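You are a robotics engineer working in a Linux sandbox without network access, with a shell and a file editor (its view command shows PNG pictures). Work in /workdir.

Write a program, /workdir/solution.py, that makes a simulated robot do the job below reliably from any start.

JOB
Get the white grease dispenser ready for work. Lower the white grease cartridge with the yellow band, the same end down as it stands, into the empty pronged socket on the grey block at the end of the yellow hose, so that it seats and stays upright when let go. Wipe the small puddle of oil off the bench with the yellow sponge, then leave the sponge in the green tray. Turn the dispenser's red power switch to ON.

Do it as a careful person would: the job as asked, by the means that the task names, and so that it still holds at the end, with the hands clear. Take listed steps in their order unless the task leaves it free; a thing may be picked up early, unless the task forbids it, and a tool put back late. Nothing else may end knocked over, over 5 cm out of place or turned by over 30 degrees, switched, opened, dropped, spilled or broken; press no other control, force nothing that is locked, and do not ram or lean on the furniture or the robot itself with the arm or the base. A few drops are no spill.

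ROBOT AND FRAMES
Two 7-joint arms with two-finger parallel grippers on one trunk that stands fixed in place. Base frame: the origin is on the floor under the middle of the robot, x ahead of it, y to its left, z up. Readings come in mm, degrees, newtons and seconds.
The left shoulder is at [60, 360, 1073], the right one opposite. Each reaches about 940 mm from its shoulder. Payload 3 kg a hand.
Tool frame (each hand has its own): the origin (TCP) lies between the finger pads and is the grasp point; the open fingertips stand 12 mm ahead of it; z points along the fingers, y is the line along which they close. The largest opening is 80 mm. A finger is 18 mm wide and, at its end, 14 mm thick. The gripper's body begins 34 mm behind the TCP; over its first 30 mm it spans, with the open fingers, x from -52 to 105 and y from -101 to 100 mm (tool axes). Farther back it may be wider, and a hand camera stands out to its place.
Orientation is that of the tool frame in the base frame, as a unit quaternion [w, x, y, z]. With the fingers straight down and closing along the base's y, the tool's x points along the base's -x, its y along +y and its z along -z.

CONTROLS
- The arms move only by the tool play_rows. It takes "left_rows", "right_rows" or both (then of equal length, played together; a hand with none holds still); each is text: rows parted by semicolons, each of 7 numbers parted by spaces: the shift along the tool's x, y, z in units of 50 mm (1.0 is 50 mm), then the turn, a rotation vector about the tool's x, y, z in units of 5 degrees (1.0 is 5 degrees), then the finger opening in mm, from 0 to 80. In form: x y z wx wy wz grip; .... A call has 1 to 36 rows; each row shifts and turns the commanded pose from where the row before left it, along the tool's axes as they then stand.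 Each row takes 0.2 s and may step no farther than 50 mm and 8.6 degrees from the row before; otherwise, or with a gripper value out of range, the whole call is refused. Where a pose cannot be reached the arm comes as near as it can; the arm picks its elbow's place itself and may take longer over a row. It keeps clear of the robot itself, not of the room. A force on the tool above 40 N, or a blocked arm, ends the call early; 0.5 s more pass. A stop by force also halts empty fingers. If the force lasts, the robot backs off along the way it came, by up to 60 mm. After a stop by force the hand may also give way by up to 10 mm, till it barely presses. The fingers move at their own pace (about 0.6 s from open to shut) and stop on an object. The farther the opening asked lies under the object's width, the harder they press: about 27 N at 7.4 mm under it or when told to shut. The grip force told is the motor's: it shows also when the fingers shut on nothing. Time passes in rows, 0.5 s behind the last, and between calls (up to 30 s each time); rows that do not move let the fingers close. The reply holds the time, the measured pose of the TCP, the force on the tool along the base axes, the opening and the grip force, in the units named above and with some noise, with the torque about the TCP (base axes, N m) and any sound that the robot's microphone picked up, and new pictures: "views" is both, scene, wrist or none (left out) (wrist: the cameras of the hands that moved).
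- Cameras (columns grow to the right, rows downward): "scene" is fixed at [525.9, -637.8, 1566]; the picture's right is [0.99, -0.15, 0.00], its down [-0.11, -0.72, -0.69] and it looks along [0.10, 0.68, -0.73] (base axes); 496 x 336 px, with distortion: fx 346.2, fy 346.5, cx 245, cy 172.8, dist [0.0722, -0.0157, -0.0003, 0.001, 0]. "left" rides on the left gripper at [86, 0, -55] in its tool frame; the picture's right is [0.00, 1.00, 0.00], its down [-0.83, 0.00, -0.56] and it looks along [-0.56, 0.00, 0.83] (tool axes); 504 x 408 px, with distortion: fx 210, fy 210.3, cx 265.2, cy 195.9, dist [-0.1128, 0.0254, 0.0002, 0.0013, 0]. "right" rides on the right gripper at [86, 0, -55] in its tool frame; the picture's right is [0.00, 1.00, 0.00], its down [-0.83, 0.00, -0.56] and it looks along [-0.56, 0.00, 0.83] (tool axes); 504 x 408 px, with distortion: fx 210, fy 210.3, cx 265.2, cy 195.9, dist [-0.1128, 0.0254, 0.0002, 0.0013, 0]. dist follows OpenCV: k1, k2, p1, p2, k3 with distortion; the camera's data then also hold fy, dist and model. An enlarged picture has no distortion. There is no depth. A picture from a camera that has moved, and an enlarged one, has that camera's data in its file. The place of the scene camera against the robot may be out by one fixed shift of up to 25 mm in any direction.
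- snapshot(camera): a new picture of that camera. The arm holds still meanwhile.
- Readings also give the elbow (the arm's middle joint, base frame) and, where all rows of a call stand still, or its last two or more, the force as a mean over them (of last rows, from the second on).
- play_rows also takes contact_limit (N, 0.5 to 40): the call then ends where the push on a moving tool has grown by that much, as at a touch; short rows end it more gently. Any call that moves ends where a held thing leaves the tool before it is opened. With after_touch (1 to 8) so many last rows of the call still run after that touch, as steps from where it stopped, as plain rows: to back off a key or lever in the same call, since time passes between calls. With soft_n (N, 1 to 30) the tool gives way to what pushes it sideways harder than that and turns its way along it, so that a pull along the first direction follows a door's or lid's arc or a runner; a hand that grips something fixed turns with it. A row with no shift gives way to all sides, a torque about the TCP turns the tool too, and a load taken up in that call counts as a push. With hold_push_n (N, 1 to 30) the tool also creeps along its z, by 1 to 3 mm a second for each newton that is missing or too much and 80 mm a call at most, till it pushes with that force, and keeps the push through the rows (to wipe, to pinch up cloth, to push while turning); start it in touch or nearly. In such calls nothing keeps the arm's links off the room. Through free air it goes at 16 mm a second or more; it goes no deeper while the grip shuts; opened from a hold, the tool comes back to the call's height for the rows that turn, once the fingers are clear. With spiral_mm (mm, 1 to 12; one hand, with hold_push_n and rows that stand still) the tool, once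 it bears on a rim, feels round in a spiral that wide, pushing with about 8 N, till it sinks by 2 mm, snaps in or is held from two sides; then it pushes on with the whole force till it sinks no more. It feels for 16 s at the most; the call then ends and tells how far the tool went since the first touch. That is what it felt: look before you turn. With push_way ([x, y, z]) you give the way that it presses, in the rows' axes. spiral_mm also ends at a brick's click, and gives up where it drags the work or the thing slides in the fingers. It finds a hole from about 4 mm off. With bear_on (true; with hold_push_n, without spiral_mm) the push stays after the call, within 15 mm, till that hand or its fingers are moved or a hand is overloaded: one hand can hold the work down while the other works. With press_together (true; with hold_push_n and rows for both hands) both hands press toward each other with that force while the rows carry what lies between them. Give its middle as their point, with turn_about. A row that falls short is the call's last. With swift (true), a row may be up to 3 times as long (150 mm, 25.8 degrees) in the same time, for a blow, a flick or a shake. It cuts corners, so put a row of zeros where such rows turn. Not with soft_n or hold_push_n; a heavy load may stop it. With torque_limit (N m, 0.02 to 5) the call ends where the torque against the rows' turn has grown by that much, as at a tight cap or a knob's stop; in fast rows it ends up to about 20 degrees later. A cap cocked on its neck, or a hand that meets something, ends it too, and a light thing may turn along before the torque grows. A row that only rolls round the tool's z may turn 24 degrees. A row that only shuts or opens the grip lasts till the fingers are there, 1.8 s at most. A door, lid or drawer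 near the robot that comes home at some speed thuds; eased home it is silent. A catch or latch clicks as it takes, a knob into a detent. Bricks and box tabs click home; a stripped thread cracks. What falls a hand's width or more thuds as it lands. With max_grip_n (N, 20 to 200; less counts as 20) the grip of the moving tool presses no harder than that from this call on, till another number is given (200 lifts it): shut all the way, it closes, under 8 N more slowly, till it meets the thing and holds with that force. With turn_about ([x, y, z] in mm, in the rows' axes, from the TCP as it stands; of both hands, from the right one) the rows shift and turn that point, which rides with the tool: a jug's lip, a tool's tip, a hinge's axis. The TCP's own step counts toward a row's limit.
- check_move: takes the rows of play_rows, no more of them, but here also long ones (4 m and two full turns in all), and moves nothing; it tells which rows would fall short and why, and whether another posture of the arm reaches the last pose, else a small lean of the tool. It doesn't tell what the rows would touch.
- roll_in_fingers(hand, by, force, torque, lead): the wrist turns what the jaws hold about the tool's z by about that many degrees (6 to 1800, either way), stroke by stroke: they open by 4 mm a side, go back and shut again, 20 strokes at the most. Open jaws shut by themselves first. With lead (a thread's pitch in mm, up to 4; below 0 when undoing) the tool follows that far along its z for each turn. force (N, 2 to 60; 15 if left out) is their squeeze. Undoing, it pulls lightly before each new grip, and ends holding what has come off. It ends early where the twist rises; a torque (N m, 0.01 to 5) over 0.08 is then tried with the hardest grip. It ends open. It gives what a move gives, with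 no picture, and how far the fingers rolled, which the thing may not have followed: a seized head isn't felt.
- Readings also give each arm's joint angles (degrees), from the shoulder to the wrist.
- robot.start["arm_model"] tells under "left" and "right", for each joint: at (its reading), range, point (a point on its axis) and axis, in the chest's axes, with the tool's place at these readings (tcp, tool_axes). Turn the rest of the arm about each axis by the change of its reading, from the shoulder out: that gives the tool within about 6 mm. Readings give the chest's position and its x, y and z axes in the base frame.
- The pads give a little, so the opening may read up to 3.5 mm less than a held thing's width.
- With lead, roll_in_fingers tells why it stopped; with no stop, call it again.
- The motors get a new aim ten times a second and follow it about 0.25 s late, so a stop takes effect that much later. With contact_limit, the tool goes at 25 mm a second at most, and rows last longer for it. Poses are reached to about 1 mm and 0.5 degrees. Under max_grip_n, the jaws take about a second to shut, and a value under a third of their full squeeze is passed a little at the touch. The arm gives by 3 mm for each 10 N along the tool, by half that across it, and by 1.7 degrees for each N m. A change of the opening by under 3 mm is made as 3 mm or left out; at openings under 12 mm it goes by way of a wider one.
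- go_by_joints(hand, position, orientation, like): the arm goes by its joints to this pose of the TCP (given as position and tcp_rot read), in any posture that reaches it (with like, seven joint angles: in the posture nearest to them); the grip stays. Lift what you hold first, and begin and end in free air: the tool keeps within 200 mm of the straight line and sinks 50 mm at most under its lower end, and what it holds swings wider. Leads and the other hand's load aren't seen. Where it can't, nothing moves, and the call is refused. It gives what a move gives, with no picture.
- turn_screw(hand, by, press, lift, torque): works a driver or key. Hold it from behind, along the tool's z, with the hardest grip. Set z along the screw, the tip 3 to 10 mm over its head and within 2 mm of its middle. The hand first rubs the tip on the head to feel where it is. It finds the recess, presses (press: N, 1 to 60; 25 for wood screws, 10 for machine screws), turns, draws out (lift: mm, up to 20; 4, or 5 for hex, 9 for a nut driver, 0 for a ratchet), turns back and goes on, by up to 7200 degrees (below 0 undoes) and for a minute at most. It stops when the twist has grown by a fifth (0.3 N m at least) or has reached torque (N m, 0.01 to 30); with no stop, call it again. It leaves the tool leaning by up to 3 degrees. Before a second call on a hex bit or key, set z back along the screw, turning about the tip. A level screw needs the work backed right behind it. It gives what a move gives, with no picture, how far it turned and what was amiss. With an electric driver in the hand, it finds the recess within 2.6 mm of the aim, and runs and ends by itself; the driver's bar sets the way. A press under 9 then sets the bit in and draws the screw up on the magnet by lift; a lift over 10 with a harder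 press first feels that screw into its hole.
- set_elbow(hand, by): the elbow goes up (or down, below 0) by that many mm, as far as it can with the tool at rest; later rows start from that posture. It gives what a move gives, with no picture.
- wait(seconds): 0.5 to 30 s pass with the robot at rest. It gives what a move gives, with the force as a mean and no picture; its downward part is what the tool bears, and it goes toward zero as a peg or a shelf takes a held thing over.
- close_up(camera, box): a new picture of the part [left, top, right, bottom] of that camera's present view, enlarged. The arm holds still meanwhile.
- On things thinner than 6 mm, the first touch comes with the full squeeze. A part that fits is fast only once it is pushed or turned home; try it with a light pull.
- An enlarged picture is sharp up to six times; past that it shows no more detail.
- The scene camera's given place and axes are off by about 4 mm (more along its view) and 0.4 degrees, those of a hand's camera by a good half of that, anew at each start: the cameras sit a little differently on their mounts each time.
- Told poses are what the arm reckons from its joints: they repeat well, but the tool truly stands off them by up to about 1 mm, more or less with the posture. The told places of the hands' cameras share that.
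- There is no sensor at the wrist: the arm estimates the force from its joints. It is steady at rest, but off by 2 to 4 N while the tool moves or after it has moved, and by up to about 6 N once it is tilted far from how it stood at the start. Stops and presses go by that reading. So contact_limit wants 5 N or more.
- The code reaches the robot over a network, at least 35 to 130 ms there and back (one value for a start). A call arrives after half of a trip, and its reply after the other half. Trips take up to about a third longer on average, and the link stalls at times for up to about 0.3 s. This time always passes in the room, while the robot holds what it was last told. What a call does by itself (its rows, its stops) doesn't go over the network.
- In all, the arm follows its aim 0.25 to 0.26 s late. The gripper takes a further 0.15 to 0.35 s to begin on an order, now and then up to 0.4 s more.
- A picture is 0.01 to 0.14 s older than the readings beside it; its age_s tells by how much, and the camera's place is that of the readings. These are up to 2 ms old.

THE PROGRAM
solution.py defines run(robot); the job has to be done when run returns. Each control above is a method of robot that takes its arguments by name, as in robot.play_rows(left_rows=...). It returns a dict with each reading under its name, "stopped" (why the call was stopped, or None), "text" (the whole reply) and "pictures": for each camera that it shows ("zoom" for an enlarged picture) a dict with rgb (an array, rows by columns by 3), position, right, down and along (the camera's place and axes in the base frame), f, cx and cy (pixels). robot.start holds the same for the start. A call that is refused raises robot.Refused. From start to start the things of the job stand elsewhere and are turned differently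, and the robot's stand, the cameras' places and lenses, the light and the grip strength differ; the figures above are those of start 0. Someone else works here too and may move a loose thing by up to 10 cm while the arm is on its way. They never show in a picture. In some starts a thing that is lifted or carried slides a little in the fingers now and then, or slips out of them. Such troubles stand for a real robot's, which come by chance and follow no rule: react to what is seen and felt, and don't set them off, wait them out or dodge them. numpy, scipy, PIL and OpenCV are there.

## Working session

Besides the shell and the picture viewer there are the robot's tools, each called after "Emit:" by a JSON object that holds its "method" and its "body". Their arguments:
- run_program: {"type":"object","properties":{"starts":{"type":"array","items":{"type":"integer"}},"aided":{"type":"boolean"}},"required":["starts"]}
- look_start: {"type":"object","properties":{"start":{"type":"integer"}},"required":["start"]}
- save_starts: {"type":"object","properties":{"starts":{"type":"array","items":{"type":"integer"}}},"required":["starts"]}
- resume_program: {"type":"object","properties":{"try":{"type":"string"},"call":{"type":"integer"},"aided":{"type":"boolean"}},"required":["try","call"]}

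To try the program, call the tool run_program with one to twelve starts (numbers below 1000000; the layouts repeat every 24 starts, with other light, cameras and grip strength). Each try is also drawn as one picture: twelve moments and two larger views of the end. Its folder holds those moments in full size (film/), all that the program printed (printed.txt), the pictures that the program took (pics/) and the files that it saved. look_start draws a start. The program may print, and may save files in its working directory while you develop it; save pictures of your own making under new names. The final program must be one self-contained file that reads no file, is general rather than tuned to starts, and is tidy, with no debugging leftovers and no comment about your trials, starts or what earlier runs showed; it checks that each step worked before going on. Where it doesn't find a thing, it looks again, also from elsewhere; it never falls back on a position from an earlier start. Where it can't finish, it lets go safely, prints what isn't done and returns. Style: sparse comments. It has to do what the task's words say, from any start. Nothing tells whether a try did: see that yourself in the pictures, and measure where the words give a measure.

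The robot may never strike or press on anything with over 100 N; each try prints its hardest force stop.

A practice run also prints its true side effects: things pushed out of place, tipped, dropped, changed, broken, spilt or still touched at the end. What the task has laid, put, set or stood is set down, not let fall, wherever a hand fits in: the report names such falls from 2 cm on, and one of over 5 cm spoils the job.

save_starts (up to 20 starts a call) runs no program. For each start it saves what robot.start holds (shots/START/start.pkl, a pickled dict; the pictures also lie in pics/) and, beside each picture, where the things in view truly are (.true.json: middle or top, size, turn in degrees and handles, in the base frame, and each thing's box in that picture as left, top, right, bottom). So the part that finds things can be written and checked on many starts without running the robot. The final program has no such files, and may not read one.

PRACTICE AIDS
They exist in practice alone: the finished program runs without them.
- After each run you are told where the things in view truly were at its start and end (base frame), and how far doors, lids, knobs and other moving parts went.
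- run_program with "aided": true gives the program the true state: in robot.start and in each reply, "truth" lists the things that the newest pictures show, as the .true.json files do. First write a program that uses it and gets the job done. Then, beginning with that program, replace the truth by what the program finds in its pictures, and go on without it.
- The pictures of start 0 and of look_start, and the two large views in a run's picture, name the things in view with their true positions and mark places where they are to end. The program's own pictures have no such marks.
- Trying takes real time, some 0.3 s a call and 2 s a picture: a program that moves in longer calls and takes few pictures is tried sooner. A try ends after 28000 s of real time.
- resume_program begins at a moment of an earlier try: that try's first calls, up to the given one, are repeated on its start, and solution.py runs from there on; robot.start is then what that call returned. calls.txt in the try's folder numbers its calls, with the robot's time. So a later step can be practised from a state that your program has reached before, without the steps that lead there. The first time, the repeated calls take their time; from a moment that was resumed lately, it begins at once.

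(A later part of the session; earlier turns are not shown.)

```bash
cd /workdir; wc -l dev/parts/*; cat dev/mk.sh; cat dev/parts/4_job.py
```

```text
  197 dev/parts/1_geom.py
  528 dev/parts/2_vision.py
  234 dev/parts/3_arm.py
  690 dev/parts/4_job.py
   21 dev/parts/9_debug.py
    9 dev/parts/xa.py
    6 dev/parts/xb.py
   17 dev/parts/xc.py
   23 dev/parts/xd.py
   15 dev/parts/xe.py
   26 dev/parts/xf.py
 1766 total
cd /workdir/dev/parts; cat 1_geom.py 2_vision.py 3_arm.py 4_job.py 9_debug.py > /workdir/dev/sol.py; cat /workdir/dev/sol.py $1 > /workdir/solution.py; python3 -c "import ast;ast.parse(open('/workdir/solution.py').read())"
# Ways to hold the cartridge: pitch and roll against its axis, and depth under its top.
SEATING_HOLDS = [(pitch, 0, 19) for pitch in (20, 30, 40, 50, 60, 75, 90)]
STANDING_HOLDS = SEATING_HOLDS + [(0, 0, 30), (10, 0, 25), (0, 180, 30), (15, 180, 30), (30, 180, 19)]
LYING_HOLDS = list(itertools.product((0, 17, -17, 32, -32, 50, -50), (0, 180), (11, 36, 62, 88, 115)))
LYING_AZIMUTHS = (0, 7, -7, 14, -14, 28, -28, 42, -42, 58, -58)
HANDY_PLACE = (-150, 150)
SPONGE_OPENING, KNOB_OPENING, KNOB_GRIP = 76.0, 48.0, 6.5


def best_first(scored, most):
    return [item for score, item in sorted(scored, key=lambda pair: -pair[0])[:most] if score > -np.inf]


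def merit(arm, poses, room, opening, load=NOTHING):
    """How comfortable the poses are for the arm: room for the hand and reach to spare."""
    reach = min(arm.reach_left(pose) for pose in poses)
    if reach < 3:
        return -np.inf
    gap = hand_gap(poses, room, opening, load)
    return -np.inf if gap < 4 else -100 / min(gap, 25) - 60 / min(reach, 40)


def twist(arm, pose):
    return angle(pose[1][:, 1], arm.pose[1][:, 1]) / 90


def lean(tube):
    return angle(tube[1][:, 2], Z)


def lowest(pose, points):
    return placed(pose, points)[:, 2].min()


def lifted(pose, tube):
    """The pose raised until the cartridge clears the prongs."""
    return shifted(pose, max(PRONG_TOP + 22 - lowest(tube, TUBE_POINTS), 20) * Z)


def lies(tube):
    return lean(tube) > 60


def tube_opening(tube):
    return 45.0 if lies(tube) else 60.0


def tube_holds(arm, tube, room, hold, along=None):
    """The best poses for one way of holding the cartridge, with their merit; along is a preferred direction."""
    pitch, roll, depth = hold
    scored = []
    for azimuth in LYING_AZIMUTHS if lies(tube) else range(0, 360, 10):
        inward = turn(Z, azimuth) @ X
        pose = composed(tube, ((TUBE_LENGTH - depth) * Z - 5 * lies(tube) * inward, aim(azimuth, pitch, roll)))
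        if arm.reach_left(pose) > 3:
            awkward = abs(azimuth) / 5 if lies(tube) else angle(pose[1][:, 2], unit(pose[0] - arm.shoulder) - Z) / 60
            awkward += 0 if along is None else angle(inward, along) / 60
            scored.append((merit(arm, [pose, backed(pose, 45)], room, tube_opening(tube)) - awkward, pose))
    return [pair for pair in sorted(scored, key=lambda pair: -pair[0])[:7:2] if pair[0] > -np.inf]


def pose_for(arm, drop, target):
    """The pose near drop that puts the held cartridge on the target."""
    axis, rotation = drop[1] @ arm.in_hand[1][:, 2], drop[1]
    if angle(axis, target[1][:, 2]) > 1.5:
        rotation = swing(axis, target[1][:, 2]) @ rotation
    return placed(target, 10 * Z) - rotation @ placed(arm.in_hand, 10 * Z), rotation


def sponge_grasps(sponge):
    """The two poses that take the sponge from above, across its narrower side."""
    height = np.abs(sponge[1][2]) @ SPONGE
    lengthwise = next(axis for axis in sponge[1].T if abs(axis[2]) < 0.7)
    position = sponge[0] + (max(22, height - 26) - height / 2) * Z
    return [(position, aim(heading(lengthwise) + half, 90)) for half in (0, 180)]


def resting(load, ground, azimuth):
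    """The pose, fingers down, at which the load rests on this point."""
    return ground + load[:, 2].max() * Z, aim(azimuth, 90)


def wipe_strokes(oil, load, azimuth, way, overrun):
    """Poses that land the sponge beside the oil and draw it to and fro over all of it."""
    lane, footprint = np.cross(Z, way), load @ aim(azimuth, 90).T
    along, beside = oil @ way, oil @ lane
    near, far = along.min() - (footprint @ way).max() - 5, along.max() + overrun
    spread = max(np.ptp(beside) / 2 - (footprint @ lane).max() + 14, 7)
    lanes = (beside.min() + beside.max()) / 2 + spread * np.array([0, 0, -1, -1, 1, 1, 0, 0])
    return [resting(load, way * end + lane * offset + BENCH * Z, azimuth) for end, offset in zip([near, far, far, near] * 2, lanes)]


class Job:
    def __init__(self, robot):
        self.robot = robot
        self.arms = [Arm(robot, side) for side in ('left', 'right')]
        self.station = self.tube = self.sponge = self.tray = self.oil = self.working = None
        self.upset = False

    def room(self, *without):
        """Everything to keep clear of, but for the named things and those in a hand."""
        without += tuple(arm.holding for arm in self.arms)
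        room = station_boxes(self.station, without)
        for name, pose, boxes in (('cartridge', self.tube, tube_boxes), ('sponge', self.sponge, sponge_boxes),
                                  ('tray', self.tray, tray_boxes)):
            if pose is not None and name not in without:
                room += boxes(pose)
        return room

    def at(self, x, y, z=BENCH):
        return placed(self.station, (x, y, z))

    def nearest_first(self, point):
        return sorted(self.arms, key=lambda arm: np.linalg.norm(arm.shoulder - point))

    def free_spots(self, radius, near, *without):
        """Places on the open mat with at least this much room around them, the nearest first."""
        room = self.room(*without)
        spots = [self.at(x, y) for x in range(-270, 1, 30) for y in range(-240, 331, 30) if x - radius >= BENCH_FRONT]
        spots = [spot for spot in spots if room.gap(spot[None] + 15 * Z, far=radius) >= radius]
        return sorted(spots, key=lambda spot: np.linalg.norm(spot - near))

    def park(self, arm):
        outward = np.sign(arm.shoulder[1])
        for ahead, aside in ((340, 50), (380, -20), (300, 160)):
            goal = (arm.shoulder + [ahead, outward * aside, 90], aim(0, 90))
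            with contextlib.suppress(Blocked):
                if apart(arm.pose, goal) > 10:
                    arm.travel(goal, self.room())
                return
        raise Setback(f'the {arm.side} arm finds no way back')

    def use(self, arm):
        """Clear the other arm out of this one's way."""
        if self.working is not arm:
            self.park(self.arms[1 - self.arms.index(arm)])
            self.working = arm

    def reach_for(self, arm, grasp, distance, opening):
        self.use(arm)
        arm.set_fingers(opening)
        arm.travel(backed(grasp, distance), self.room())

    # Looking

    def scene(self):
        return Picture(keep(self.robot.snapshot(camera='scene')['pictures']['scene']))

    def look_at(self, target, distance, arms=None, pitches=(90, 75, 60, 45), bearing=None, high=0.15, around=None):
        """Bring a hand's camera to bear on the target, which appears above the picture's middle by high."""
        room, occluders = self.room(), station_boxes(self.station, ('left prong', 'right prong', 'knob'))
        for arm, farther in itertools.product(arms or self.nearest_first(target), (1.0, 1.3)):
            facing = heading(target - arm.shoulder) if bearing is None else bearing
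            eye_to_target = farther * distance * unit(CAMERA_ALONG + high * CAMERA_UP)
            views = []
            for (rank, pitch), aside in itertools.product(enumerate(pitches), range(-75, 76, 15)):
                rotation = aim(facing + aside, pitch)
                pose = (target - rotation @ (CAMERA_PLACE + eye_to_target), rotation)
                eye = placed(pose, CAMERA_PLACE)
                if arm.reach_left(pose) < 12 or occluders.hide(eye, target[None])[0]:
                    continue
                over_bench = not arm.holding or local(self.station, pose[0])[0] > BENCH_FRONT + 50
                if over_bench and hand_gap([pose], room, arm.opening, arm.load) > 22:
                    screened = 0 if around is None else tube_boxes(self.tube).hide(eye, around).mean()
                    views.append((-2 * rank - abs(aside) / 15 - 25 * max(screened - 0.1, 0), pose))
            for pose in best_first(views, 6):
                with contextlib.suppress(Blocked):
                    arm.route(arm.posture, pose, room)
                    self.use(arm)
                    arm.travel(pose, room)
                    return arm.picture(around)
        raise Blocked('no place to look from')

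    def search(self, what, finder, last, arms=None, middle=np.zeros(3), **view):
        """Find a thing where it was last seen, or else from elsewhere; the answer comes from a look straight at it."""
        def hints():
            yield last
            yield finder(self.scene())
            for x, y in ((-120, 170), (-210, -280), (-200, 420), (60, 170), (-120, -100), (-220, -500)):
                with contextlib.suppress(Blocked):
                    yield finder(self.look_at(self.at(x, y, BENCH + 20), 380, arms))

        for found in hints():
            with contextlib.suppress(Blocked):
                for _ in range(3):
                    if found is not None:
                        before, found = found, finder(self.look_at(placed(found, middle) + 15 * Z, 300, arms, **view))
                        if found is not None and np.linalg.norm(found[0] - before[0]) < 45:
                            log('found', what, found[0], local(self.station, found[0]), heading(found[1][:, 0]), found[1][:, 2])
                            return found
        raise Setback(f'the {what} is nowhere to be seen')

    def survey(self):
        """Find the station, and roughly the loose things."""
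        for swivel in (35, -70, 35):
            pictures = [arm.picture() for arm in self.arms] + [self.scene()]
            self.station = find_station(pictures)
            if self.station is not None:
                break
            for arm in self.arms:
                arm.move([(arm.pose[0] + 10 * Z, turn(Z, swivel) @ arm.pose[1])])
        else:
            raise Setback('the dispenser is nowhere to be seen')

        def best_view(finder, *known):
            found = [(pic, finder(pic, self.station, *known)) for pic in pictures]
            found = [(pic.on_hand - np.linalg.norm(pic.ideal(pose[0])) / 2, pose) for pic, pose in found if pose is not None]
            return next(iter(best_first(found, 1)), None)

        self.tube = best_view(find_tube)
        self.sponge = best_view(find_sponge, self.tube)
        self.tray = best_view(find_tray)
        log('station', self.station[0], heading(self.station[1][:, 0]))

    # The cartridge

    def socket(self):
        return self.at(0, 0, SEAT), np.eye(3)

    def measure_socket(self, arm, drop):
        """The seat as this hand's camera sees it from the side that it will come from, so that its own offset cancels."""
        around = placed(self.station, lattice((-105, -75, BENCH), (70, 70, SEAT), 30))
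        bearing = heading(np.cross(drop[1][:, 1], Z))
        for aside in (0, -30, 30):
            pic = self.look_at(self.at(0, 0, SEAT), 200, [arm], (65, 75, 55), bearing + aside, 0.2, around)
            found = find_socket(pic, self.station, self.tube)
            if found is not None:
                log('socket', found[0], heading(found[1][:, 0]))
                known = np.array(flat_values(self.station))
                self.station = flat_pose(*(known + (flat_values(found) - known) * [0.6, 0.6, 0.15]))
                return placed(found, SEAT * Z), np.eye(3)
        raise Setback('the socket is not where the dispenser should have it')

    def tube_in_socket(self, pic):
        occluders = station_boxes(self.station)
        if tube_score(pic, self.socket(), occluders) < 0.35:
            return None
        tube, score = fit_free_tube(pic, self.socket(), occluders)
        log('in socket', local(self.station, tube[0]), tube[1][:, 2], score)
        return tube if score > 0.6 else None

    def locate_tube(self):
        self.tube = self.search('cartridge', lambda pic: self.tube_in_socket(pic) or find_tube(pic, self.station),
                                self.tube, middle=45 * Z, pitches=(75, 60, 90, 45))

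    def rehearse_pick(self, arm, grasp):
        """The arm's posture once it has lifted the cartridge with this grasp, or None."""
        room, posture = self.room('cartridge'), arm.posture._replace(opening=tube_opening(self.tube))
        try:
            posture = arm.glide(arm.route(posture, backed(grasp, 80), self.room())[1], [grasp], room)
            posture = arm.glide(posture._replace(opening=37), [lifted(grasp, self.tube)], room)
        except Blocked:
            return None
        return posture._replace(load=local(grasp, placed(self.tube, TUBE_POINTS)))

    def plan_tube(self, targets, holds):
        """An arm, a grasp and a pose to let go at for the first target that can be served, and that target; or None."""
        room, picked = self.room('cartridge'), {}
        grasps = {(arm, hold): tube_holds(arm, self.tube, room, hold) for arm in self.arms for hold in holds}
        for target in targets:
            options = []
            for (arm, hold), takes in grasps.items():
                takes = [(score, grasp) for score, grasp in takes if picked.get(id(grasp), True)]
                drops = tube_holds(arm, target, room, hold, None if lies(target) else self.station[1][:, 0]) if takes else []
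                oddness = abs(hold[2] - TUBE_LENGTH / 2) / 30 if lies(target) else abs(hold[0] - 45) / 30 + hold[1] / 90
                options += [(a + b - oddness, (arm, grasp, drop)) for a, grasp in takes for b, drop in drops]
            for arm, grasp, drop in best_first(options, 60):
                if id(grasp) not in picked:
                    picked[id(grasp)] = self.rehearse_pick(arm, grasp)
                with contextlib.suppress(Blocked):
                    if picked[id(grasp)]:
                        posture = arm.route(picked[id(grasp)], lifted(drop, target), room)[1]
                        arm.glide(posture._replace(opening=tube_opening(target), load=NOTHING), [drop, backed(drop, 70)], room)
                        log('plan', arm.side, 'grasp', grasp[1][:, 2], 'x', grasp[1][:, 0], 'at', local(self.tube, grasp[0]), 'gap', hand_gap([grasp], room, tube_opening(self.tube)), 'drop', drop[1][:, 2], 'to', target[0], target[1][:, 2])
                        return arm, grasp, drop, target
        return None

    def plan_staging(self):
        """A plan that takes the cartridge to a handier place, for when no grasp takes it straight to the socket."""
        spots = self.free_spots(75, self.at(*HANDY_PLACE), 'cartridge')[:13:4]
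        standing = [(spot, np.eye(3)) for spot in spots]
        lying = [lying_tube([*spot[:2], heading(spot - self.nearest_first(spot)[0].shoulder) + aside])
                 for aside in (90, -90, 45, -45, 0, 135, -135, 180) for spot in spots]
< truncated lines 298-402 >
...nd its grasp."""
        room = self.room('sponge')
        for arm in arms:
            scored = [(merit(arm, [grasp, backed(grasp, 60)], room, SPONGE_OPENING) - twist(arm, grasp), grasp)
                      for grasp in sponge_grasps(self.sponge)]
            for grasp in best_first(scored, 2):
                with contextlib.suppress(Blocked):
                    posture = arm.route(arm.posture._replace(opening=SPONGE_OPENING), backed(grasp, 90), self.room())[1]
                    arm.glide(posture, [grasp], room)
                    return arm, grasp
        raise Blocked('no grasp reaches the sponge')

    def pick_sponge(self, arms):
        """Close in on the sponge, looking again on the way, and lift it; returns the arm."""
        arm, grasp = self.plan_sponge(arms)
        self.reach_for(arm, grasp, 90, SPONGE_OPENING)
        for distance, leeway in ((45, 20), (0, 8)):
            sponge = find_sponge(arm.picture(), self.station, self.tube)
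            self.sponge = sponge or self.sponge
            before, grasp = grasp, min(sponge_grasps(self.sponge), key=lambda pose: twist(arm, pose))
            log('closing in', sponge and sponge[0], grasp[0] - before[0], angle(before[1][:, 0], grasp[1][:, 0]))
            if sponge is None or np.linalg.norm(grasp[0] - before[0]) > leeway or twist(arm, grasp) > 0.15:
                raise Setback('the sponge has moved')
            arm.close_in(backed(grasp, distance), self.room('sponge'), 2.5)
        arm.grasp('sponge', 3, 54, 20)
        arm.hold('sponge', self.sponge, SPONGE_POINTS)
        arm.move([backed(arm.pose, 70)], 15)
        return arm

    def hover(self, arm, scored):
        """Bring the sponge over the best of the poses that the arm can set it down at; returns that pose."""
        room = self.room()
        for pose in best_first(scored, 20):
            with contextlib.suppress(Blocked):
                posture = arm.route(arm.posture, backed(pose, 70), room)[1]
                arm.glide(posture._replace(opening=SPONGE_OPENING), [pose], room, 2.0)
                arm.travel(backed(pose, 70), room)
                return pose
        raise Blocked('no way to set the sponge down')

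    def put_sponge(self, arm, pose):
        if arm.lower(pose, 5) > 25:
            arm.move([backed(pose, 70)], 12)
            raise Setback('the sponge does not go down')
        self.sponge = composed(arm.pose, arm.in_hand)
        arm.release()
        arm.move([backed(arm.pose, 75)], 8)

    def bench_poses(self, arms):
        """Poses that leave the sponge on the mat within reach of all these arms, of which the first holds it."""
        room, load, scored = self.room(), self.sponge_load(), []
        for spot, azimuth in itertools.product(self.free_spots(60, self.sponge[0]), range(0, 360, 30)):
            pose = resting(load, spot, azimuth)
            if min(arm.reach_left(pose) for arm in arms) > 12:
                comfort = sum(merit(arm, [pose], room, 80, load) for arm in arms)
                scored.append((comfort - twist(arms[0], pose) - np.linalg.norm(spot - self.sponge[0]) / 300, pose))
        return scored

    def sponge_to(self, able):
        """Get the sponge into the hand of one of these arms, by way of the bench if need be; returns that arm."""
        if not able:
            raise Blocked('neither arm reaches there with the sponge')
        arm = next((arm for arm in self.arms if arm.holding), None)
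        arm = arm or self.pick_sponge(able + [arm for arm in self.arms if arm not in able])
        if arm not in able:
            self.put_sponge(arm, self.hover(arm, self.bench_poses([arm, able[0]])))
            self.locate_sponge(able)
            arm = self.pick_sponge(able)
        return arm

    # The oil

    def locate_oil(self):
        for x, y in ((-200, 20), (-200, -250), (-150, 300), (0, 170)):
            target = self.at(x, y)
            with contextlib.suppress(Blocked):
                for _ in range(2):
                    patches = find_oil(self.look_at(target, 300), self.station, self.room(), target, 220, 0.09, 300)[0]
                    if not patches:
                        break
                    if np.linalg.norm(patches[0].mean(0) - target) < 70:
                        log('oil', local(self.station, patches[0]).min(0), local(self.station, patches[0]).max(0))
                        return patches[0]
                    target = patches[0].mean(0)
        raise Setback('the oil is nowhere to be seen')

    def wipe_options(self, arm, oil):
        room, load, scored = self.room('sponge'), self.sponge_load(), []
        for azimuth, aside, overrun in itertools.product(range(0, 360, 15), (90, 270, 0, 180), (5, -8)):
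            strokes = wipe_strokes(oil, load, azimuth, turn(Z, azimuth + aside) @ X, overrun)
            if min(local(self.station, placed(pose, load))[:, 0].min() for pose in strokes) > BENCH_FRONT + 3:
                comfort = merit(arm, strokes[2:6], room, 24, load) - twist(arm, strokes[0])
                scored.append((comfort + overrun / 5 - (aside % 180 == 0), strokes))
        return best_first(scored, 25)

    def plan_wipe(self, arm, oil):
        room = self.room()
        for strokes in self.wipe_options(arm, oil):
            with contextlib.suppress(Blocked):
                arm.glide(arm.route(arm.posture, backed(strokes[0], 60), room)[1], strokes, room)
                return strokes
        raise Blocked('no room to wipe')

    def wipe(self, arm, oil):
        strokes = self.plan_wipe(arm, oil)
        arm.travel(backed(strokes[0], 60), self.room())
        if arm.lower(strokes[0], 5) > 12:
            raise Setback('the sponge does not lie flat on the bench')
        for part in (strokes[1:4], strokes[4:]):
            level = arm.pose[0][2] - strokes[0][0][2]
            if arm.play([shifted(pose, level * Z) for pose in part], 12, hold_push_n=6):
                raise Setback('the wiping was stopped')
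        arm.play([backed(arm.pose, 60)], 15)

    def oil_left(self, arm):
        """Look at the wiped place, past the sponge; returns the points where oil still shows."""
        middle, puddle, unseen = self.oil.mean(0), KDTree(self.oil), self.oil
        for aside in (0, 45, -45):
            pic = self.look_at(middle, 230, [arm], (90, 75), heading(middle - arm.shoulder) + aside, 0.4)
            patches, mat = find_oil(pic, self.station, self.room(), middle, 90, 0.065, 8)
            log('oil left', [(2.25 * len(patch), local(self.station, patch.mean(0))) for patch in patches], len(mat))
            patches = [patch for patch in patches if puddle.query(patch)[0].min() < 20]
            unseen = unseen[KDTree(mat).query(unseen)[0] > 3]
            if patches or len(unseen) < 0.05 * len(self.oil):
                return np.vstack(patches + [NOTHING])
        raise Setback('the wiped place cannot be seen')

    def wipe_oil(self):
        self.locate_tray()
        if self.oil is None:
            self.oil = self.locate_oil()
        self.locate_sponge()
        able = [arm for arm in self.nearest_first(self.oil.mean(0)) if self.wipe_options(arm, self.oil)]

        def serves_throughout(arm):
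            poses = [resting(SPONGE_POINTS, point, 0) for point in (self.sponge[0], self.oil.mean(0), self.tray[0])]
            return min(arm.reach_left(pose) for pose in poses) > 25

        able.sort(key=lambda arm: not serves_throughout(arm))
        arm, oil = self.sponge_to(able), self.oil
        for _ in range(4):
            self.wipe(arm, oil)
            oil = self.oil_left(arm)
            if not len(oil):
                return
        if len(oil) > 0.03 * len(self.oil):
            raise Setback('some oil stays on the bench')
        print('A faint speck stays on the mat, however often it is wiped.')

    # The tray

    def tray_poses(self, arm):
        room, load, scored = self.room('sponge'), self.sponge_load(), []
        for x, y, azimuth in itertools.product((-35, 0, 35), (-18, 0, 18), range(0, 360, 15)):
            pose = resting(load, placed(self.tray, (x, y, TRAY_FLOOR)), heading(self.tray[1][:, 0]) + azimuth)
            if arm.reach_left(pose) > 8 and room.gap(placed(pose, load)) > 12:
                comfort = sum(merit(arm, [pose], things, SPONGE_OPENING) for things in (room, station_boxes(self.station)))
                scored.append((comfort - twist(arm, pose) - np.hypot(x, y) / 20, pose))
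        return scored

    def sponge_in_tray(self):
        """Whether a fresh look shows the sponge within the tray's walls."""
        self.locate_tray([self.working] + self.nearest_first(self.tray[0]))
        pic = self.working.picture()
        for blob, _ in blobs(opened(pic.yellow, 2), 80, 4):
            points = local(self.tray, pic.at_height(outline(blob), BENCH + TRAY_FLOOR + 22))[:, :2]
            area = cv2.contourArea(cv2.convexHull(points.astype(np.float32)))
            log('yellow in tray', area, np.abs(points).max(0))
            if area > 2000 and (np.abs(points) < TRAY[:2] / 2 + 3).all():
                return True
        return False

    def stow_sponge(self):
        if not any(arm.holding for arm in self.arms):
            self.locate_tray()
            try:
                self.locate_sponge()
                self.plan_sponge(self.arms)
            except Setback:
                if self.sponge_in_tray():
                    return
                raise
        for _ in range(4):
            arm = self.sponge_to([arm for arm in self.nearest_first(self.tray[0]) if best_first(self.tray_poses(arm), 1)])
            pose = self.hover(arm, self.tray_poses(arm))
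            if tray_stands(arm.picture(), self.station, self.tray):
                break
            before = self.tray
            self.locate_tray([arm], 0.45)
            if np.abs(placed(before, TRAY_OUTLINE)[:, None] - placed(self.tray, TRAY_OUTLINE)).max(2).min(1).max() < 8:
                pose = self.hover(arm, self.tray_poses(arm))
                break
        else:
            raise Setback('the tray keeps moving')
        self.put_sponge(arm, pose)
        if not self.sponge_in_tray():
            raise Setback('the sponge is not in the tray')

    # The switch

    def read_knob(self):
        guess = placed(self.station, KNOB_FACE)
        around = placed(self.station, corners(KNOB_FACE - 30, KNOB_FACE + 30))
        arm = self.nearest_first(guess)[0]
        for aside, distance in ((0, 150), (15, 190), (-15, 190)):
            bearing = heading(self.station[1][:, 0]) + aside
            knob = find_knob(self.look_at(guess, distance, [arm], (55, 65, 75), bearing, 0.0, around), self.station)
            log('knob', knob)
            if knob is not None:
                return arm, *knob
        raise Setback('the power switch cannot be made out')

    def plan_stroke(self, arm, face, wanted):
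        """The poses of one turn of the knob, as long as the room allows wherever the tray stands."""
        room = self.room('knob', 'tray') + Boxes([(self.station, (BENCH_FRONT, -520, BENCH), (-80, -120, BENCH + TRAY[2]))])
        axis, bearing = self.station[1][:, 0], heading(self.station[1][:, 0])
        for stroke in (min(wanted, longest) for longest in (33, 24, 16, 10)):
            scored = []
            for pitch, middle in itertools.product((44, 47, 50, 52), (-16, -8, 0, 8, 16)):
                poses = [(face + KNOB_GRIP * axis, turn(axis, middle + part * stroke) @ aim(bearing, pitch)) for part in (-0.5, 0, 0.5)]
                scored.append((merit(arm, poses, room, KNOB_OPENING) - abs(middle) / 16, poses))
            for poses in best_first(scored, 8):
                with contextlib.suppress(Blocked):
                    posture = arm.route(arm.posture._replace(opening=KNOB_OPENING), backed(poses[0], 45), self.room())[1]
                    arm.glide(posture, poses + [backed(poses[-1], 45)], room)
                    log('stroke', stroke, hand_gap(poses, room, KNOB_OPENING), 90 - angle(poses[1][1][:, 2], -Z))
                    return poses
        raise Blocked('no room to turn the switch')

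    def switch_on(self):
        for _ in range(12):
            arm, face, pointer = self.read_knob()
            if pointer > POINTER_ON - 2.5:
                return
            poses = self.plan_stroke(arm, face, POINTER_ON - pointer + 3)
            self.reach_for(arm, poses[0], 45, KNOB_OPENING)
            arm.move(poses[:1], 5, within=1.2, contact_limit=10)
            arm.grasp('knob', 22, 36)
            arm.play(poses[1:], 5, 2.5)
            arm.release()
            arm.play([backed(arm.pose, 45)], 10)
        raise Setback('the switch does not come to ON')

    # The whole job

    def set_down(self, arm):
        """Put what the hand holds on a free place on the mat."""
        if arm.holding == 'sponge':
            self.put_sponge(arm, self.hover(arm, self.bench_poses([arm])))
            return
        self.watch_tube(arm)
        tube = composed(arm.pose, arm.in_hand)
        arm.move([lifted(arm.pose, tube)], 10)
        for spot in self.free_spots(60, self.at(*HANDY_PLACE))[:30:3]:
            with contextlib.suppress(Blocked):
                self.put_tube(arm, arm.pose, lying_tube([*spot[:2], heading(tube[1][:, 2])]) if lies(tube) else (spot, np.eye(3)))
                return

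    def let_go(self):
        """Set down whatever is held, free the fingers and draw the hand back."""
        arm = self.working
        if arm is None:
            return
        if arm.holding:
            with contextlib.suppress(Setback):
                self.set_down(arm)
        if arm.holding:
            arm.lower(shifted(arm.pose, (BENCH - lowest(arm.pose, arm.load)) * Z), 6)
        if arm.opening == 0:
            arm.release()
        arm.play([backed(arm.pose, 50)], 10, contact_limit=10)

    def withdraw(self):
        for arm in self.arms:
            self.park(arm)

    def attempt(self, step, tries):
        for _ in range(tries):
            try:
                if self.upset:
                    self.let_go()
                self.upset = False
                step()
                return True
            except (Setback, self.robot.Refused, ValueError, cv2.error) as setback:
                print(f'{step.__name__}: {setback}')
                log(trace_back(setback))
                self.upset = True
        return False

    def work(self):
        steps = [(self.survey, 2, 'finding the dispenser'), (self.seat_cartridge, 12, 'seating the cartridge'),
                 (self.wipe_oil, 9, 'wiping up the oil'), (self.stow_sponge, 9, 'leaving the sponge in the tray'),
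                 (self.switch_on, 4, 'switching the power on')]
        while steps and self.attempt(*steps[0][:2]):
            steps.pop(0)
        if self.station is not None:
            self.attempt(self.withdraw, 3)
        print('Not done: ' + ', '.join(name for _, _, name in steps) if steps else 'Done.')


def run(robot):
    Job(robot).work()
```

```bash
cd /workdir; cat dev/parts/3_arm.py; cat dev/parts/9_debug.py
```

```text
class Setback(Exception):
    """Something didn't go as planned; the step looks again and starts over."""


class Blocked(Setback):
    """The arm's model can't make this move."""


Posture = collections.namedtuple('Posture', 'joints pose opening load')
HAND_POINTS = np.vstack([lattice(low, high, 13) for low, high in HAND])
CAMERA_PLACE, CAMERA_ALONG, CAMERA_UP = np.array([86.0, 0, -55]), np.array([-0.56, 0, 0.83]), np.array([0.83, 0, 0.56])
NOTHING = np.zeros((0, 3))


@functools.lru_cache(None)
def hand_points(opening):
    return np.vstack([HAND_POINTS] + [lattice(low, high, 10) for low, high in finger_bounds(opening)])


def hand_gap(poses, room, opening, load=NOTHING):
    """The least clearance of the hand and its load at the poses; negative if the hand meets the bench."""
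    hand = np.vstack([placed(pose, hand_points(round(opening))) for pose in poses])
    if hand[:, 2].min() < BENCH + 2:
        return -1.0
    return room.gap(np.vstack([hand] + [placed(pose, load) for pose in poses]))


def steps_between(start, end, length, degrees):
    """Evenly spaced poses from after start up to end."""
    shift, twist = end[0] - start[0], spin_between(start[1], end[1])
    count = int(np.ceil(max(np.linalg.norm(shift) / length, np.degrees(np.linalg.norm(twist)) / degrees, 1e-9)))
    return [(start[0] + shift * i / count, spin(twist * i / count) @ start[1]) for i in range(1, count + 1)]


def apart(a, b):
    """The distance between two poses, with a turn counted at a radius of 100 mm."""
    return max(np.linalg.norm(a[0] - b[0]), 100 * np.linalg.norm(spin_between(a[1], b[1])))


def backed(pose, distance):
    return shifted(pose, -distance * pose[1][:, 2])


class Arm:
    """One arm: a model to rehearse moves on, and the calls that make them."""

    def __init__(self, robot, side):
        self.robot, self.side = robot, side
        model = robot.start['arm_model'][side]
        chest = (np.array(robot.start['chest position'], float), np.array(robot.start['chest axes'], float).T)
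        self.zero, self.limits = np.radians(model['at']), np.radians(model['range'])
        self.pivots = placed(chest, model['point'])
        self.hinges = np.array([unit(chest[1] @ axis) for axis in model['axis']])
        self.tool = (placed(chest, model['tcp']), Rotation.from_matrix(chest[1] @ np.array(model['tool_axes']).T).as_matrix())
        self.shoulder = self.pivots[0]
        self.opening = self.opening_before = 80.0
        self.holding, self.in_hand, self.load = None, None, NOTHING
        self.missed = []
        self.note(robot.start)

    def note(self, reply):
        w, x, y, z = reply[f'{self.side}_tcp_rot']
        self.pose = (np.array(reply[f'{self.side}_position'], float), Rotation.from_quat([x, y, z, w]).as_matrix())
        self.joints = np.radians(reply[f'{self.side}_joint angles'])
        self.width = reply[f'{self.side}_gripper_width']
        log(setattr(self, 'grip', reply[f'{self.side}_grip_force']))
        return reply

    @property
    def posture(self):
        return Posture(self.joints, self.pose, self.opening, self.load)

    def forward(self, joints):
        rotation, shift, pivots, hinges = np.eye(3), np.zeros(3), [], []
        for pivot, hinge, by in zip(self.pivots, self.hinges, joints - self.zero):
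            pivots.append(rotation @ pivot + shift)
            hinges.append(rotation @ hinge)
            rotation = rotation @ spin(hinge * by)
            shift = pivots[-1] - rotation @ pivot
        return (rotation @ self.tool[0] + shift, rotation @ self.tool[1]), np.array(pivots), np.array(hinges)

    def solve(self, joints, pose):
        """The nearest joint angles for a pose close by, as the robot picks them, and balls around its links."""
        start = joints
        for _ in range(6):
            (position, rotation), pivots, hinges = self.forward(joints)
            miss = np.r_[(pose[0] - position) / 300, cv2.Rodrigues(pose[1] @ rotation.T)[0].ravel()]
            if np.abs(miss).max() < 0.002:
                room = np.minimum(joints - self.limits[:, 0], self.limits[:, 1] - joints)
                tight = (room < np.radians(4)) & (np.abs(joints - self.limits.mean(1)) > np.abs(start - self.limits.mean(1)))
                if tight.any() or np.abs(joints - start).max() > 0.4:
                    break
                elbow, wrist = pivots[3], pivots[5]
                balls = [*np.linspace(elbow, wrist, 8), *np.linspace(placed(pose, -160 * Z), placed(pose, -250 * Z), 4)]
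                balls += [wrist + side * 65 * hinges[5] + back * (elbow - wrist) for side in (-1, 1) for back in (0, 0.25)]
                return joints, np.array(balls)
            jacobian = np.vstack([np.cross(hinges, position - pivots).T / 300, hinges.T])
            joints = joints + jacobian.T @ np.linalg.solve(jacobian @ jacobian.T + 1e-4 * np.eye(6), miss)
        raise Blocked('out of reach')

    def reach_left(self, pose):
        """How much farther the wrist could stretch at this pose."""
        x, y, z = local(pose, self.shoulder)
        return 719 - np.hypot(np.hypot(x, y) - 88, z + 207)

    def glide(self, posture, path, room, need=3.0):
        """Rehearse straight moves through the path's poses; returns the posture at the end."""
        poses = [p for a, b in zip([posture.pose] + path, path) for p in steps_between(a, b, 15, 4)]
        if hand_gap(poses, room, posture.opening, posture.load) < need:
            raise Blocked('no room for the hand')
        if sum(any(apart(pose, missed) < 10 for pose in poses) for missed in self.missed) > 1:
            raise Blocked('the arm keeps falling short there')
        joints, links = posture.joints, []
        for pose in poses:
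            joints, balls = self.solve(joints, pose)
            links.append(balls)
        links = np.vstack(links)
        if room.gap(links, 55) < 3 or links[:, 2].min() < BENCH + 60:
            raise Blocked('no room for the arm')
        return posture._replace(joints=joints, pose=path[-1])

    def route(self, posture, goal, room):
        """A free way to the goal: straight, or by way of raised and drawn-back poses. Returns (path, posture)."""
        start = posture.pose
        ends = [hand_gap([pose], room, posture.opening, posture.load) for pose in (start, goal)]
        if ends[1] < 3 or self.reach_left(goal) < 0:
            raise Blocked('goal not free')
        need = min(20.0, 0.8 * min(ends))

        def aside(pose, up, back):
            return shifted(pose, up * Z + back * unit((self.shoulder - pose[0]) * [1, 1, 0]))

        detours = [(50, 0), (20, 90), (100, 60), (90, 180), (200, 120)]
        paths = [[goal]] + [[aside(start, *d), aside(goal, *d), goal] for d in detours]
        for detour in detours[2:]:
            first, last = aside(start, *detour), aside(goal, *detour)
            between = (first[0] + last[0]) / 2
            facing = aim(heading(between - self.shoulder), 75)
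            if len(posture.load):
                facing = turn(Z, heading(facing[:, 1]) - heading(start[1][:, 1])) @ start[1]
            paths.append([first, (between, facing), last, goal])
        for path in paths:
            try:
                return path, self.glide(posture, path, room, need)
            except Blocked:
                pass
        raise Blocked('no free way')

    def send(self, rows, **options):
        text = ';'.join(' '.join(f'{value:.4f}' for value in row) for row in rows)
        return self.note(self.robot.play_rows(**{f'{self.side}_rows': text}, **options))

    def play(self, path, length=35.0, degrees=6.5, **options):
        """Move straight through the path's poses, pausing at each corner; returns why it was stopped, or None."""
        rows, at = [], self.pose
        for goal in path:
            if rows:
                rows.append([0, 0, 0, 0, 0, 0, self.opening])
            for pose in steps_between(at, goal, length, degrees):
                shift, rotation = relative(at, pose)
                rows.append([*(shift / 50), *(np.degrees(spin_between(np.eye(3), rotation)) / 5), self.opening])
                at = pose
        for first in range(0, len(rows), 36):
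            reply = self.send(rows[first:first + 36], **options)
            log(self.side, 'play', len(rows), options, 'at', self.pose[0], 'err', self.pose[0] - path[-1][0], 'w', self.width, 'F', reply[f'{self.side}_contact_force'], 't', reply['clock'], (reply['stopped'] or '')[:90].replace('the force on the tool changed by as much as was','touch'), [l for l in reply['text'].split('\n') if 'heard' in l] or '')
            self.check_hold(reply['stopped'] or '')
            if reply['stopped']:
                return reply['stopped']
        return None

    def check_hold(self, stopped):
        if self.holding and (self.width < 2.5 or 'left the tool' in stopped):
            what, self.holding, self.load = self.holding, None, NOTHING
            raise Setback(f'the {what} slipped out of the fingers')

    def move(self, path, length=35.0, degrees=6.5, within=2.5, **options):
        """Move through free air and make sure of arriving."""
        stopped = self.play(path, length, degrees, **options)
        if not stopped and within < apart(self.pose, path[-1]) < 20:
            stopped = self.play(path[-1:], 5, 2, **options)
        if apart(self.pose, path[-1]) > within + 2:
            self.missed.append(path[-1])
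            raise Setback(f'the {self.side} hand fell short: {stopped}')

    def travel(self, goal, room):
        self.move(self.route(self.posture, goal, room)[0], *((22, 5) if self.holding else (35, 6.5)))

    def close_in(self, goal, room, within):
        if hand_gap(steps_between(self.pose, goal, 10, 4), room, self.opening) < 0.5:
            raise Blocked('no room for the hand')
        self.move([goal], 12, within=within, contact_limit=12)

    def lower(self, goal, force):
        """Go down until the load touches, a little past the goal at most; returns the height over the goal."""
        for _ in range(3):
            before = self.pose[0][2]
            stopped = self.play([shifted(goal, -7 * Z)], 4, contact_limit=force)
            if not stopped or self.pose[0][2] - goal[0][2] < 2 or before - self.pose[0][2] < 2.5:
                break
        return self.pose[0][2] - goal[0][2]

    def set_fingers(self, opening, steps=1, **options):
        self.opening = opening
        widths = np.linspace(self.width, opening, steps + 1)[1:].clip(0, 80)
        self.send([[0, 0, 0, 0, 0, 0, width] for width in widths], **options)
        log(self.side, 'fingers', opening, self.width, self.grip)

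    def hold(self, what, pose, points):
        self.holding, self.in_hand = what, relative(self.pose, pose)
        self.load = placed(self.in_hand, points)

    def grasp(self, what, least, most, force=200):
        self.opening_before = self.opening
        self.set_fingers(0, max_grip_n=force)
        if not least < self.width < most:
            raise Setback(f'the fingers closed to {self.width:.0f} mm, which is not the {what}')

    def release(self, opening=None):
        self.holding, self.load = None, NOTHING
        self.set_fingers(opening or self.opening_before, 4)

    def picture(self, around=None, past_load=True):
        """A picture from the hand's camera; enlarged to the given points, if any."""
        own = (self.pose, self.width, self.load if past_load else NOTHING)
        pic = Picture(keep(self.robot.snapshot(camera=self.side)['pictures'][self.side], *own), *own)
        if around is None:
            return pic
        pixels, size = pic.project(around), np.array([pic.width, pic.height])
        half = size / 2 * np.clip((np.ptp(pixels, axis=0) / size).max(), 0.2, 1.0)
        middle = np.clip((pixels.min(0) + pixels.max(0)) / 2, half, size - half)
        box = [int(v) for v in (*(middle - half), *(middle + half))]
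        return Picture(keep(self.robot.close_up(camera=self.side, box=box)['pictures']['zoom'], *own), *own)




import pickle, builtins, traceback
np.set_printoptions(precision=2, suppress=True, linewidth=200)
KEPT, LOG = [], []
def log(*a):
    if a == (None,): return
    LOG.append(' '.join(str(round(float(x), 2) if isinstance(x, (float, np.floating)) else x) for x in a))
def print(*a):
    log('>>>', *a); builtins.print(*a)
def keep(data, *own):
    KEPT.append((data, *own)); log('  pic', len(KEPT) - 1); return data
def trace_back(e):
    return '   at ' + ' > '.join(f'{f.name}:{f.lineno}' for f in traceback.extract_tb(e.__traceback__))
_run = run
def run(robot):
    try:
        _run(robot)
    finally:
        pickle.dump(KEPT, open('kept.pkl', 'wb'))
        open('log.txt', 'w').write('\n'.join(LOG) + '\n')
```

```bash
cd /workdir; sed -n 255,375p dev/parts/4_job.py
```

```text
    def plan_tube(self, targets, holds):
        """An arm, a grasp and a pose to let go at for the first target that can be served, and that target; or None."""
        room, picked = self.room('cartridge'), {}
        grasps = {(arm, hold): tube_holds(arm, self.tube, room, hold) for arm in self.arms for hold in holds}
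        for target in targets:
            options = []
            for (arm, hold), takes in grasps.items():
                takes = [(score, grasp) for score, grasp in takes if picked.get(id(grasp), True)]
                drops = tube_holds(arm, target, room, hold, None if lies(target) else self.station[1][:, 0]) if takes else []
                oddness = abs(hold[2] - TUBE_LENGTH / 2) / 30 if lies(target) else abs(hold[0] - 45) / 30 + hold[1] / 90
                options += [(a + b - oddness, (arm, grasp, drop)) for a, grasp in takes for b, drop in drops]
            for arm, grasp, drop in best_first(options, 60):
                if id(grasp) not in picked:
                    picked[id(grasp)] = self.rehearse_pick(arm, grasp)
                with contextlib.suppress(Blocked):
                    if picked[id(grasp)]:
                        posture = arm.route(picked[id(grasp)], lifted(drop, target), room)[1]
                        arm.glide(posture._replace(opening=tube_opening(target), load=NOTHING), [drop, backed(drop, 70)], room)
                        log('plan', arm.side, 'grasp', grasp[1][:, 2], 'x', grasp[1][:, 0], 'at', local(self.tube, grasp[0]), 'gap', hand_gap([grasp], room, tube_opening(self.tube)), 'drop', drop[1][:, 2], 'to', target[0], target[1][:, 2])
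                        return arm, grasp, drop, target
        return None

    def plan_staging(self):
        """A plan that takes the cartridge to a handier place, for when no grasp takes it straight to the socket."""
        spots = self.free_spots(75, self.at(*HANDY_PLACE), 'cartridge')[:13:4]
        standing = [(spot, np.eye(3)) for spot in spots]
        lying = [lying_tube([*spot[:2], heading(spot - self.nearest_first(spot)[0].shoulder) + aside])
                 for aside in (90, -90, 45, -45, 0, 135, -135, 180) for spot in spots]
        for targets, holds in ((standing, STANDING_HOLDS), (lying if lies(self.tube) else [], LYING_HOLDS)):
            plan = self.plan_tube([target for target in targets if apart(target, self.tube) > 40], holds)
            if plan:
                return plan
        raise Setback('no grasp reaches the cartridge')

    def pick_tube(self, arm, grasp):
        """Close in on the cartridge, looking again on the way, and lift it."""
        self.reach_for(arm, grasp, 80, tube_opening(self.tube))
        grip = local(self.tube, grasp[0])
        for distance, leeway in ((40, 17), (0, 8)):
            pic = arm.picture()
            tube, score = fit_free_tube(pic, self.tube, station_boxes(self.station))
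            shift = placed(tube, grip) - grasp[0]
            log('closing in', tube[0], shift, score)
            if score < 0.6 or np.linalg.norm(shift) > leeway:
                self.tube = find_tube(pic, self.station) or self.tube
                raise Setback('the cartridge has moved')
            if lies(self.tube):
                shift[2] = max(shift[2], BENCH - lowest(self.tube, TUBE_POINTS))
            grasp, self.tube = shifted(grasp, shift), shifted(self.tube, shift)
            arm.close_in(backed(grasp, distance), self.room('cartridge'), 1.2)
        arm.grasp('cartridge', 31, 42)
        arm.hold('cartridge', self.tube, TUBE_POINTS)
        arm.move([lifted(arm.pose, self.tube)], 12)

    @staticmethod
    def watch_tube(arm):
        """See how the cartridge sits in the fingers, unless the camera looks along it; returns whether it has slid."""
        if not 35 < angle(local(arm.in_hand, CAMERA_PLACE) - TUBE_LENGTH / 2 * Z, Z) < 140:
            return False
        tube, score = fit_held_tube(arm.picture(past_load=False), arm.pose, arm.in_hand)
        slide = local(arm.pose, tube[0]) - arm.in_hand[0]
        log('in hand', slide, 'grip', local(arm.pose, placed(tube, 105 * Z)), tube[1][:, 2], score)
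        if score > 0.55:
            arm.hold('cartridge', tube, TUBE_POINTS)
        return score > 0.55 and np.linalg.norm(slide) > 2.5

    def carry_tube(self, arm, drop, target):
        """Bring the cartridge over the target, turned about its axis if need be; returns the pose to let go at."""
        room = self.room()
        self.watch_tube(arm)
        for by in (0, 12, -12, 25, -25, 45, -45):
            pose = pose_for(arm, (drop[0], turn(target[1][:, 2], by) @ drop[1]), target)
            with contextlib.suppress(Blocked):
                posture = arm.route(arm.posture, lifted(pose, target), room)[1]
                arm.glide(posture._replace(opening=tube_opening(target), load=NOTHING), [pose, backed(pose, 70)], room, 1.0)
                log('carry', by)
                arm.travel(lifted(pose, target), room)
                return pose
        raise Blocked('no way to set the cartridge down')

    def put_tube(self, arm, drop, target):
        """Carry the cartridge over the target, lower it until it bears there, and let go."""
        drop = self.carry_tube(arm, drop, target)
        bearing_height = lowest(target, TUBE_POINTS) + (8 if target[0][2] > PLATE else 28)
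        nudges = [(0, 0, 0), (0, 2.5, 0), (0, -2.5, 0), (4, 0, 0), (-4, 0, 0), (0, 5, 0), (0, -5, 0)]
        for _ in range(8):
            self.watch_tube(arm)
            goal = shifted(pose_for(arm, drop, target), self.station[1] @ nudges[0])
            arm.glide(arm.posture._replace(load=NOTHING), [shifted(goal, 45 * Z), goal], self.room(), 0.5)
            arm.move([shifted(goal, 45 * Z)], 8, 3, within=0.9)
            arm.lower(goal, 6)
            slid = self.watch_tube(arm)
            tube = composed(arm.pose, arm.in_hand)
            log('foot', tube[0] - target[0])
            if lowest(tube, TUBE_POINTS) < bearing_height and angle(tube[1][:, 2], target[1][:, 2]) < 4:
                self.tube = target
                arm.release(tube_opening(target))
                arm.move([backed(arm.pose, 70)], 10)
                return
            nudges = nudges if slid else nudges[1:] + nudges[:1]
            arm.move([lifted(arm.pose, tube)], 10)
        raise Setback('the cartridge does not go down')

    def seat_cartridge(self):
        tolerances = [4.5, 6, 8, 11, 11]
        for _ in tolerances.copy():
            self.locate_tube()
            plan = self.plan_tube([self.socket()], SEATING_HOLDS)
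            arm, grasp, drop, target = plan or self.plan_staging()
            target = self.measure_socket(arm, drop) if plan else target
            self.pick_tube(arm, grasp)
            self.put_tube(arm, drop, target)
            tube = self.tube_in_socket(arm.picture()) if plan else None
            log('seated', tube and tube[0] - target[0])
            if tube and lean(tube) < 4:
                x, y, z = tube[0] - target[0]
                if np.hypot(x, y) < tolerances.pop(0) and z < 7:
                    return
        raise Setback('the cartridge is not seated')
```

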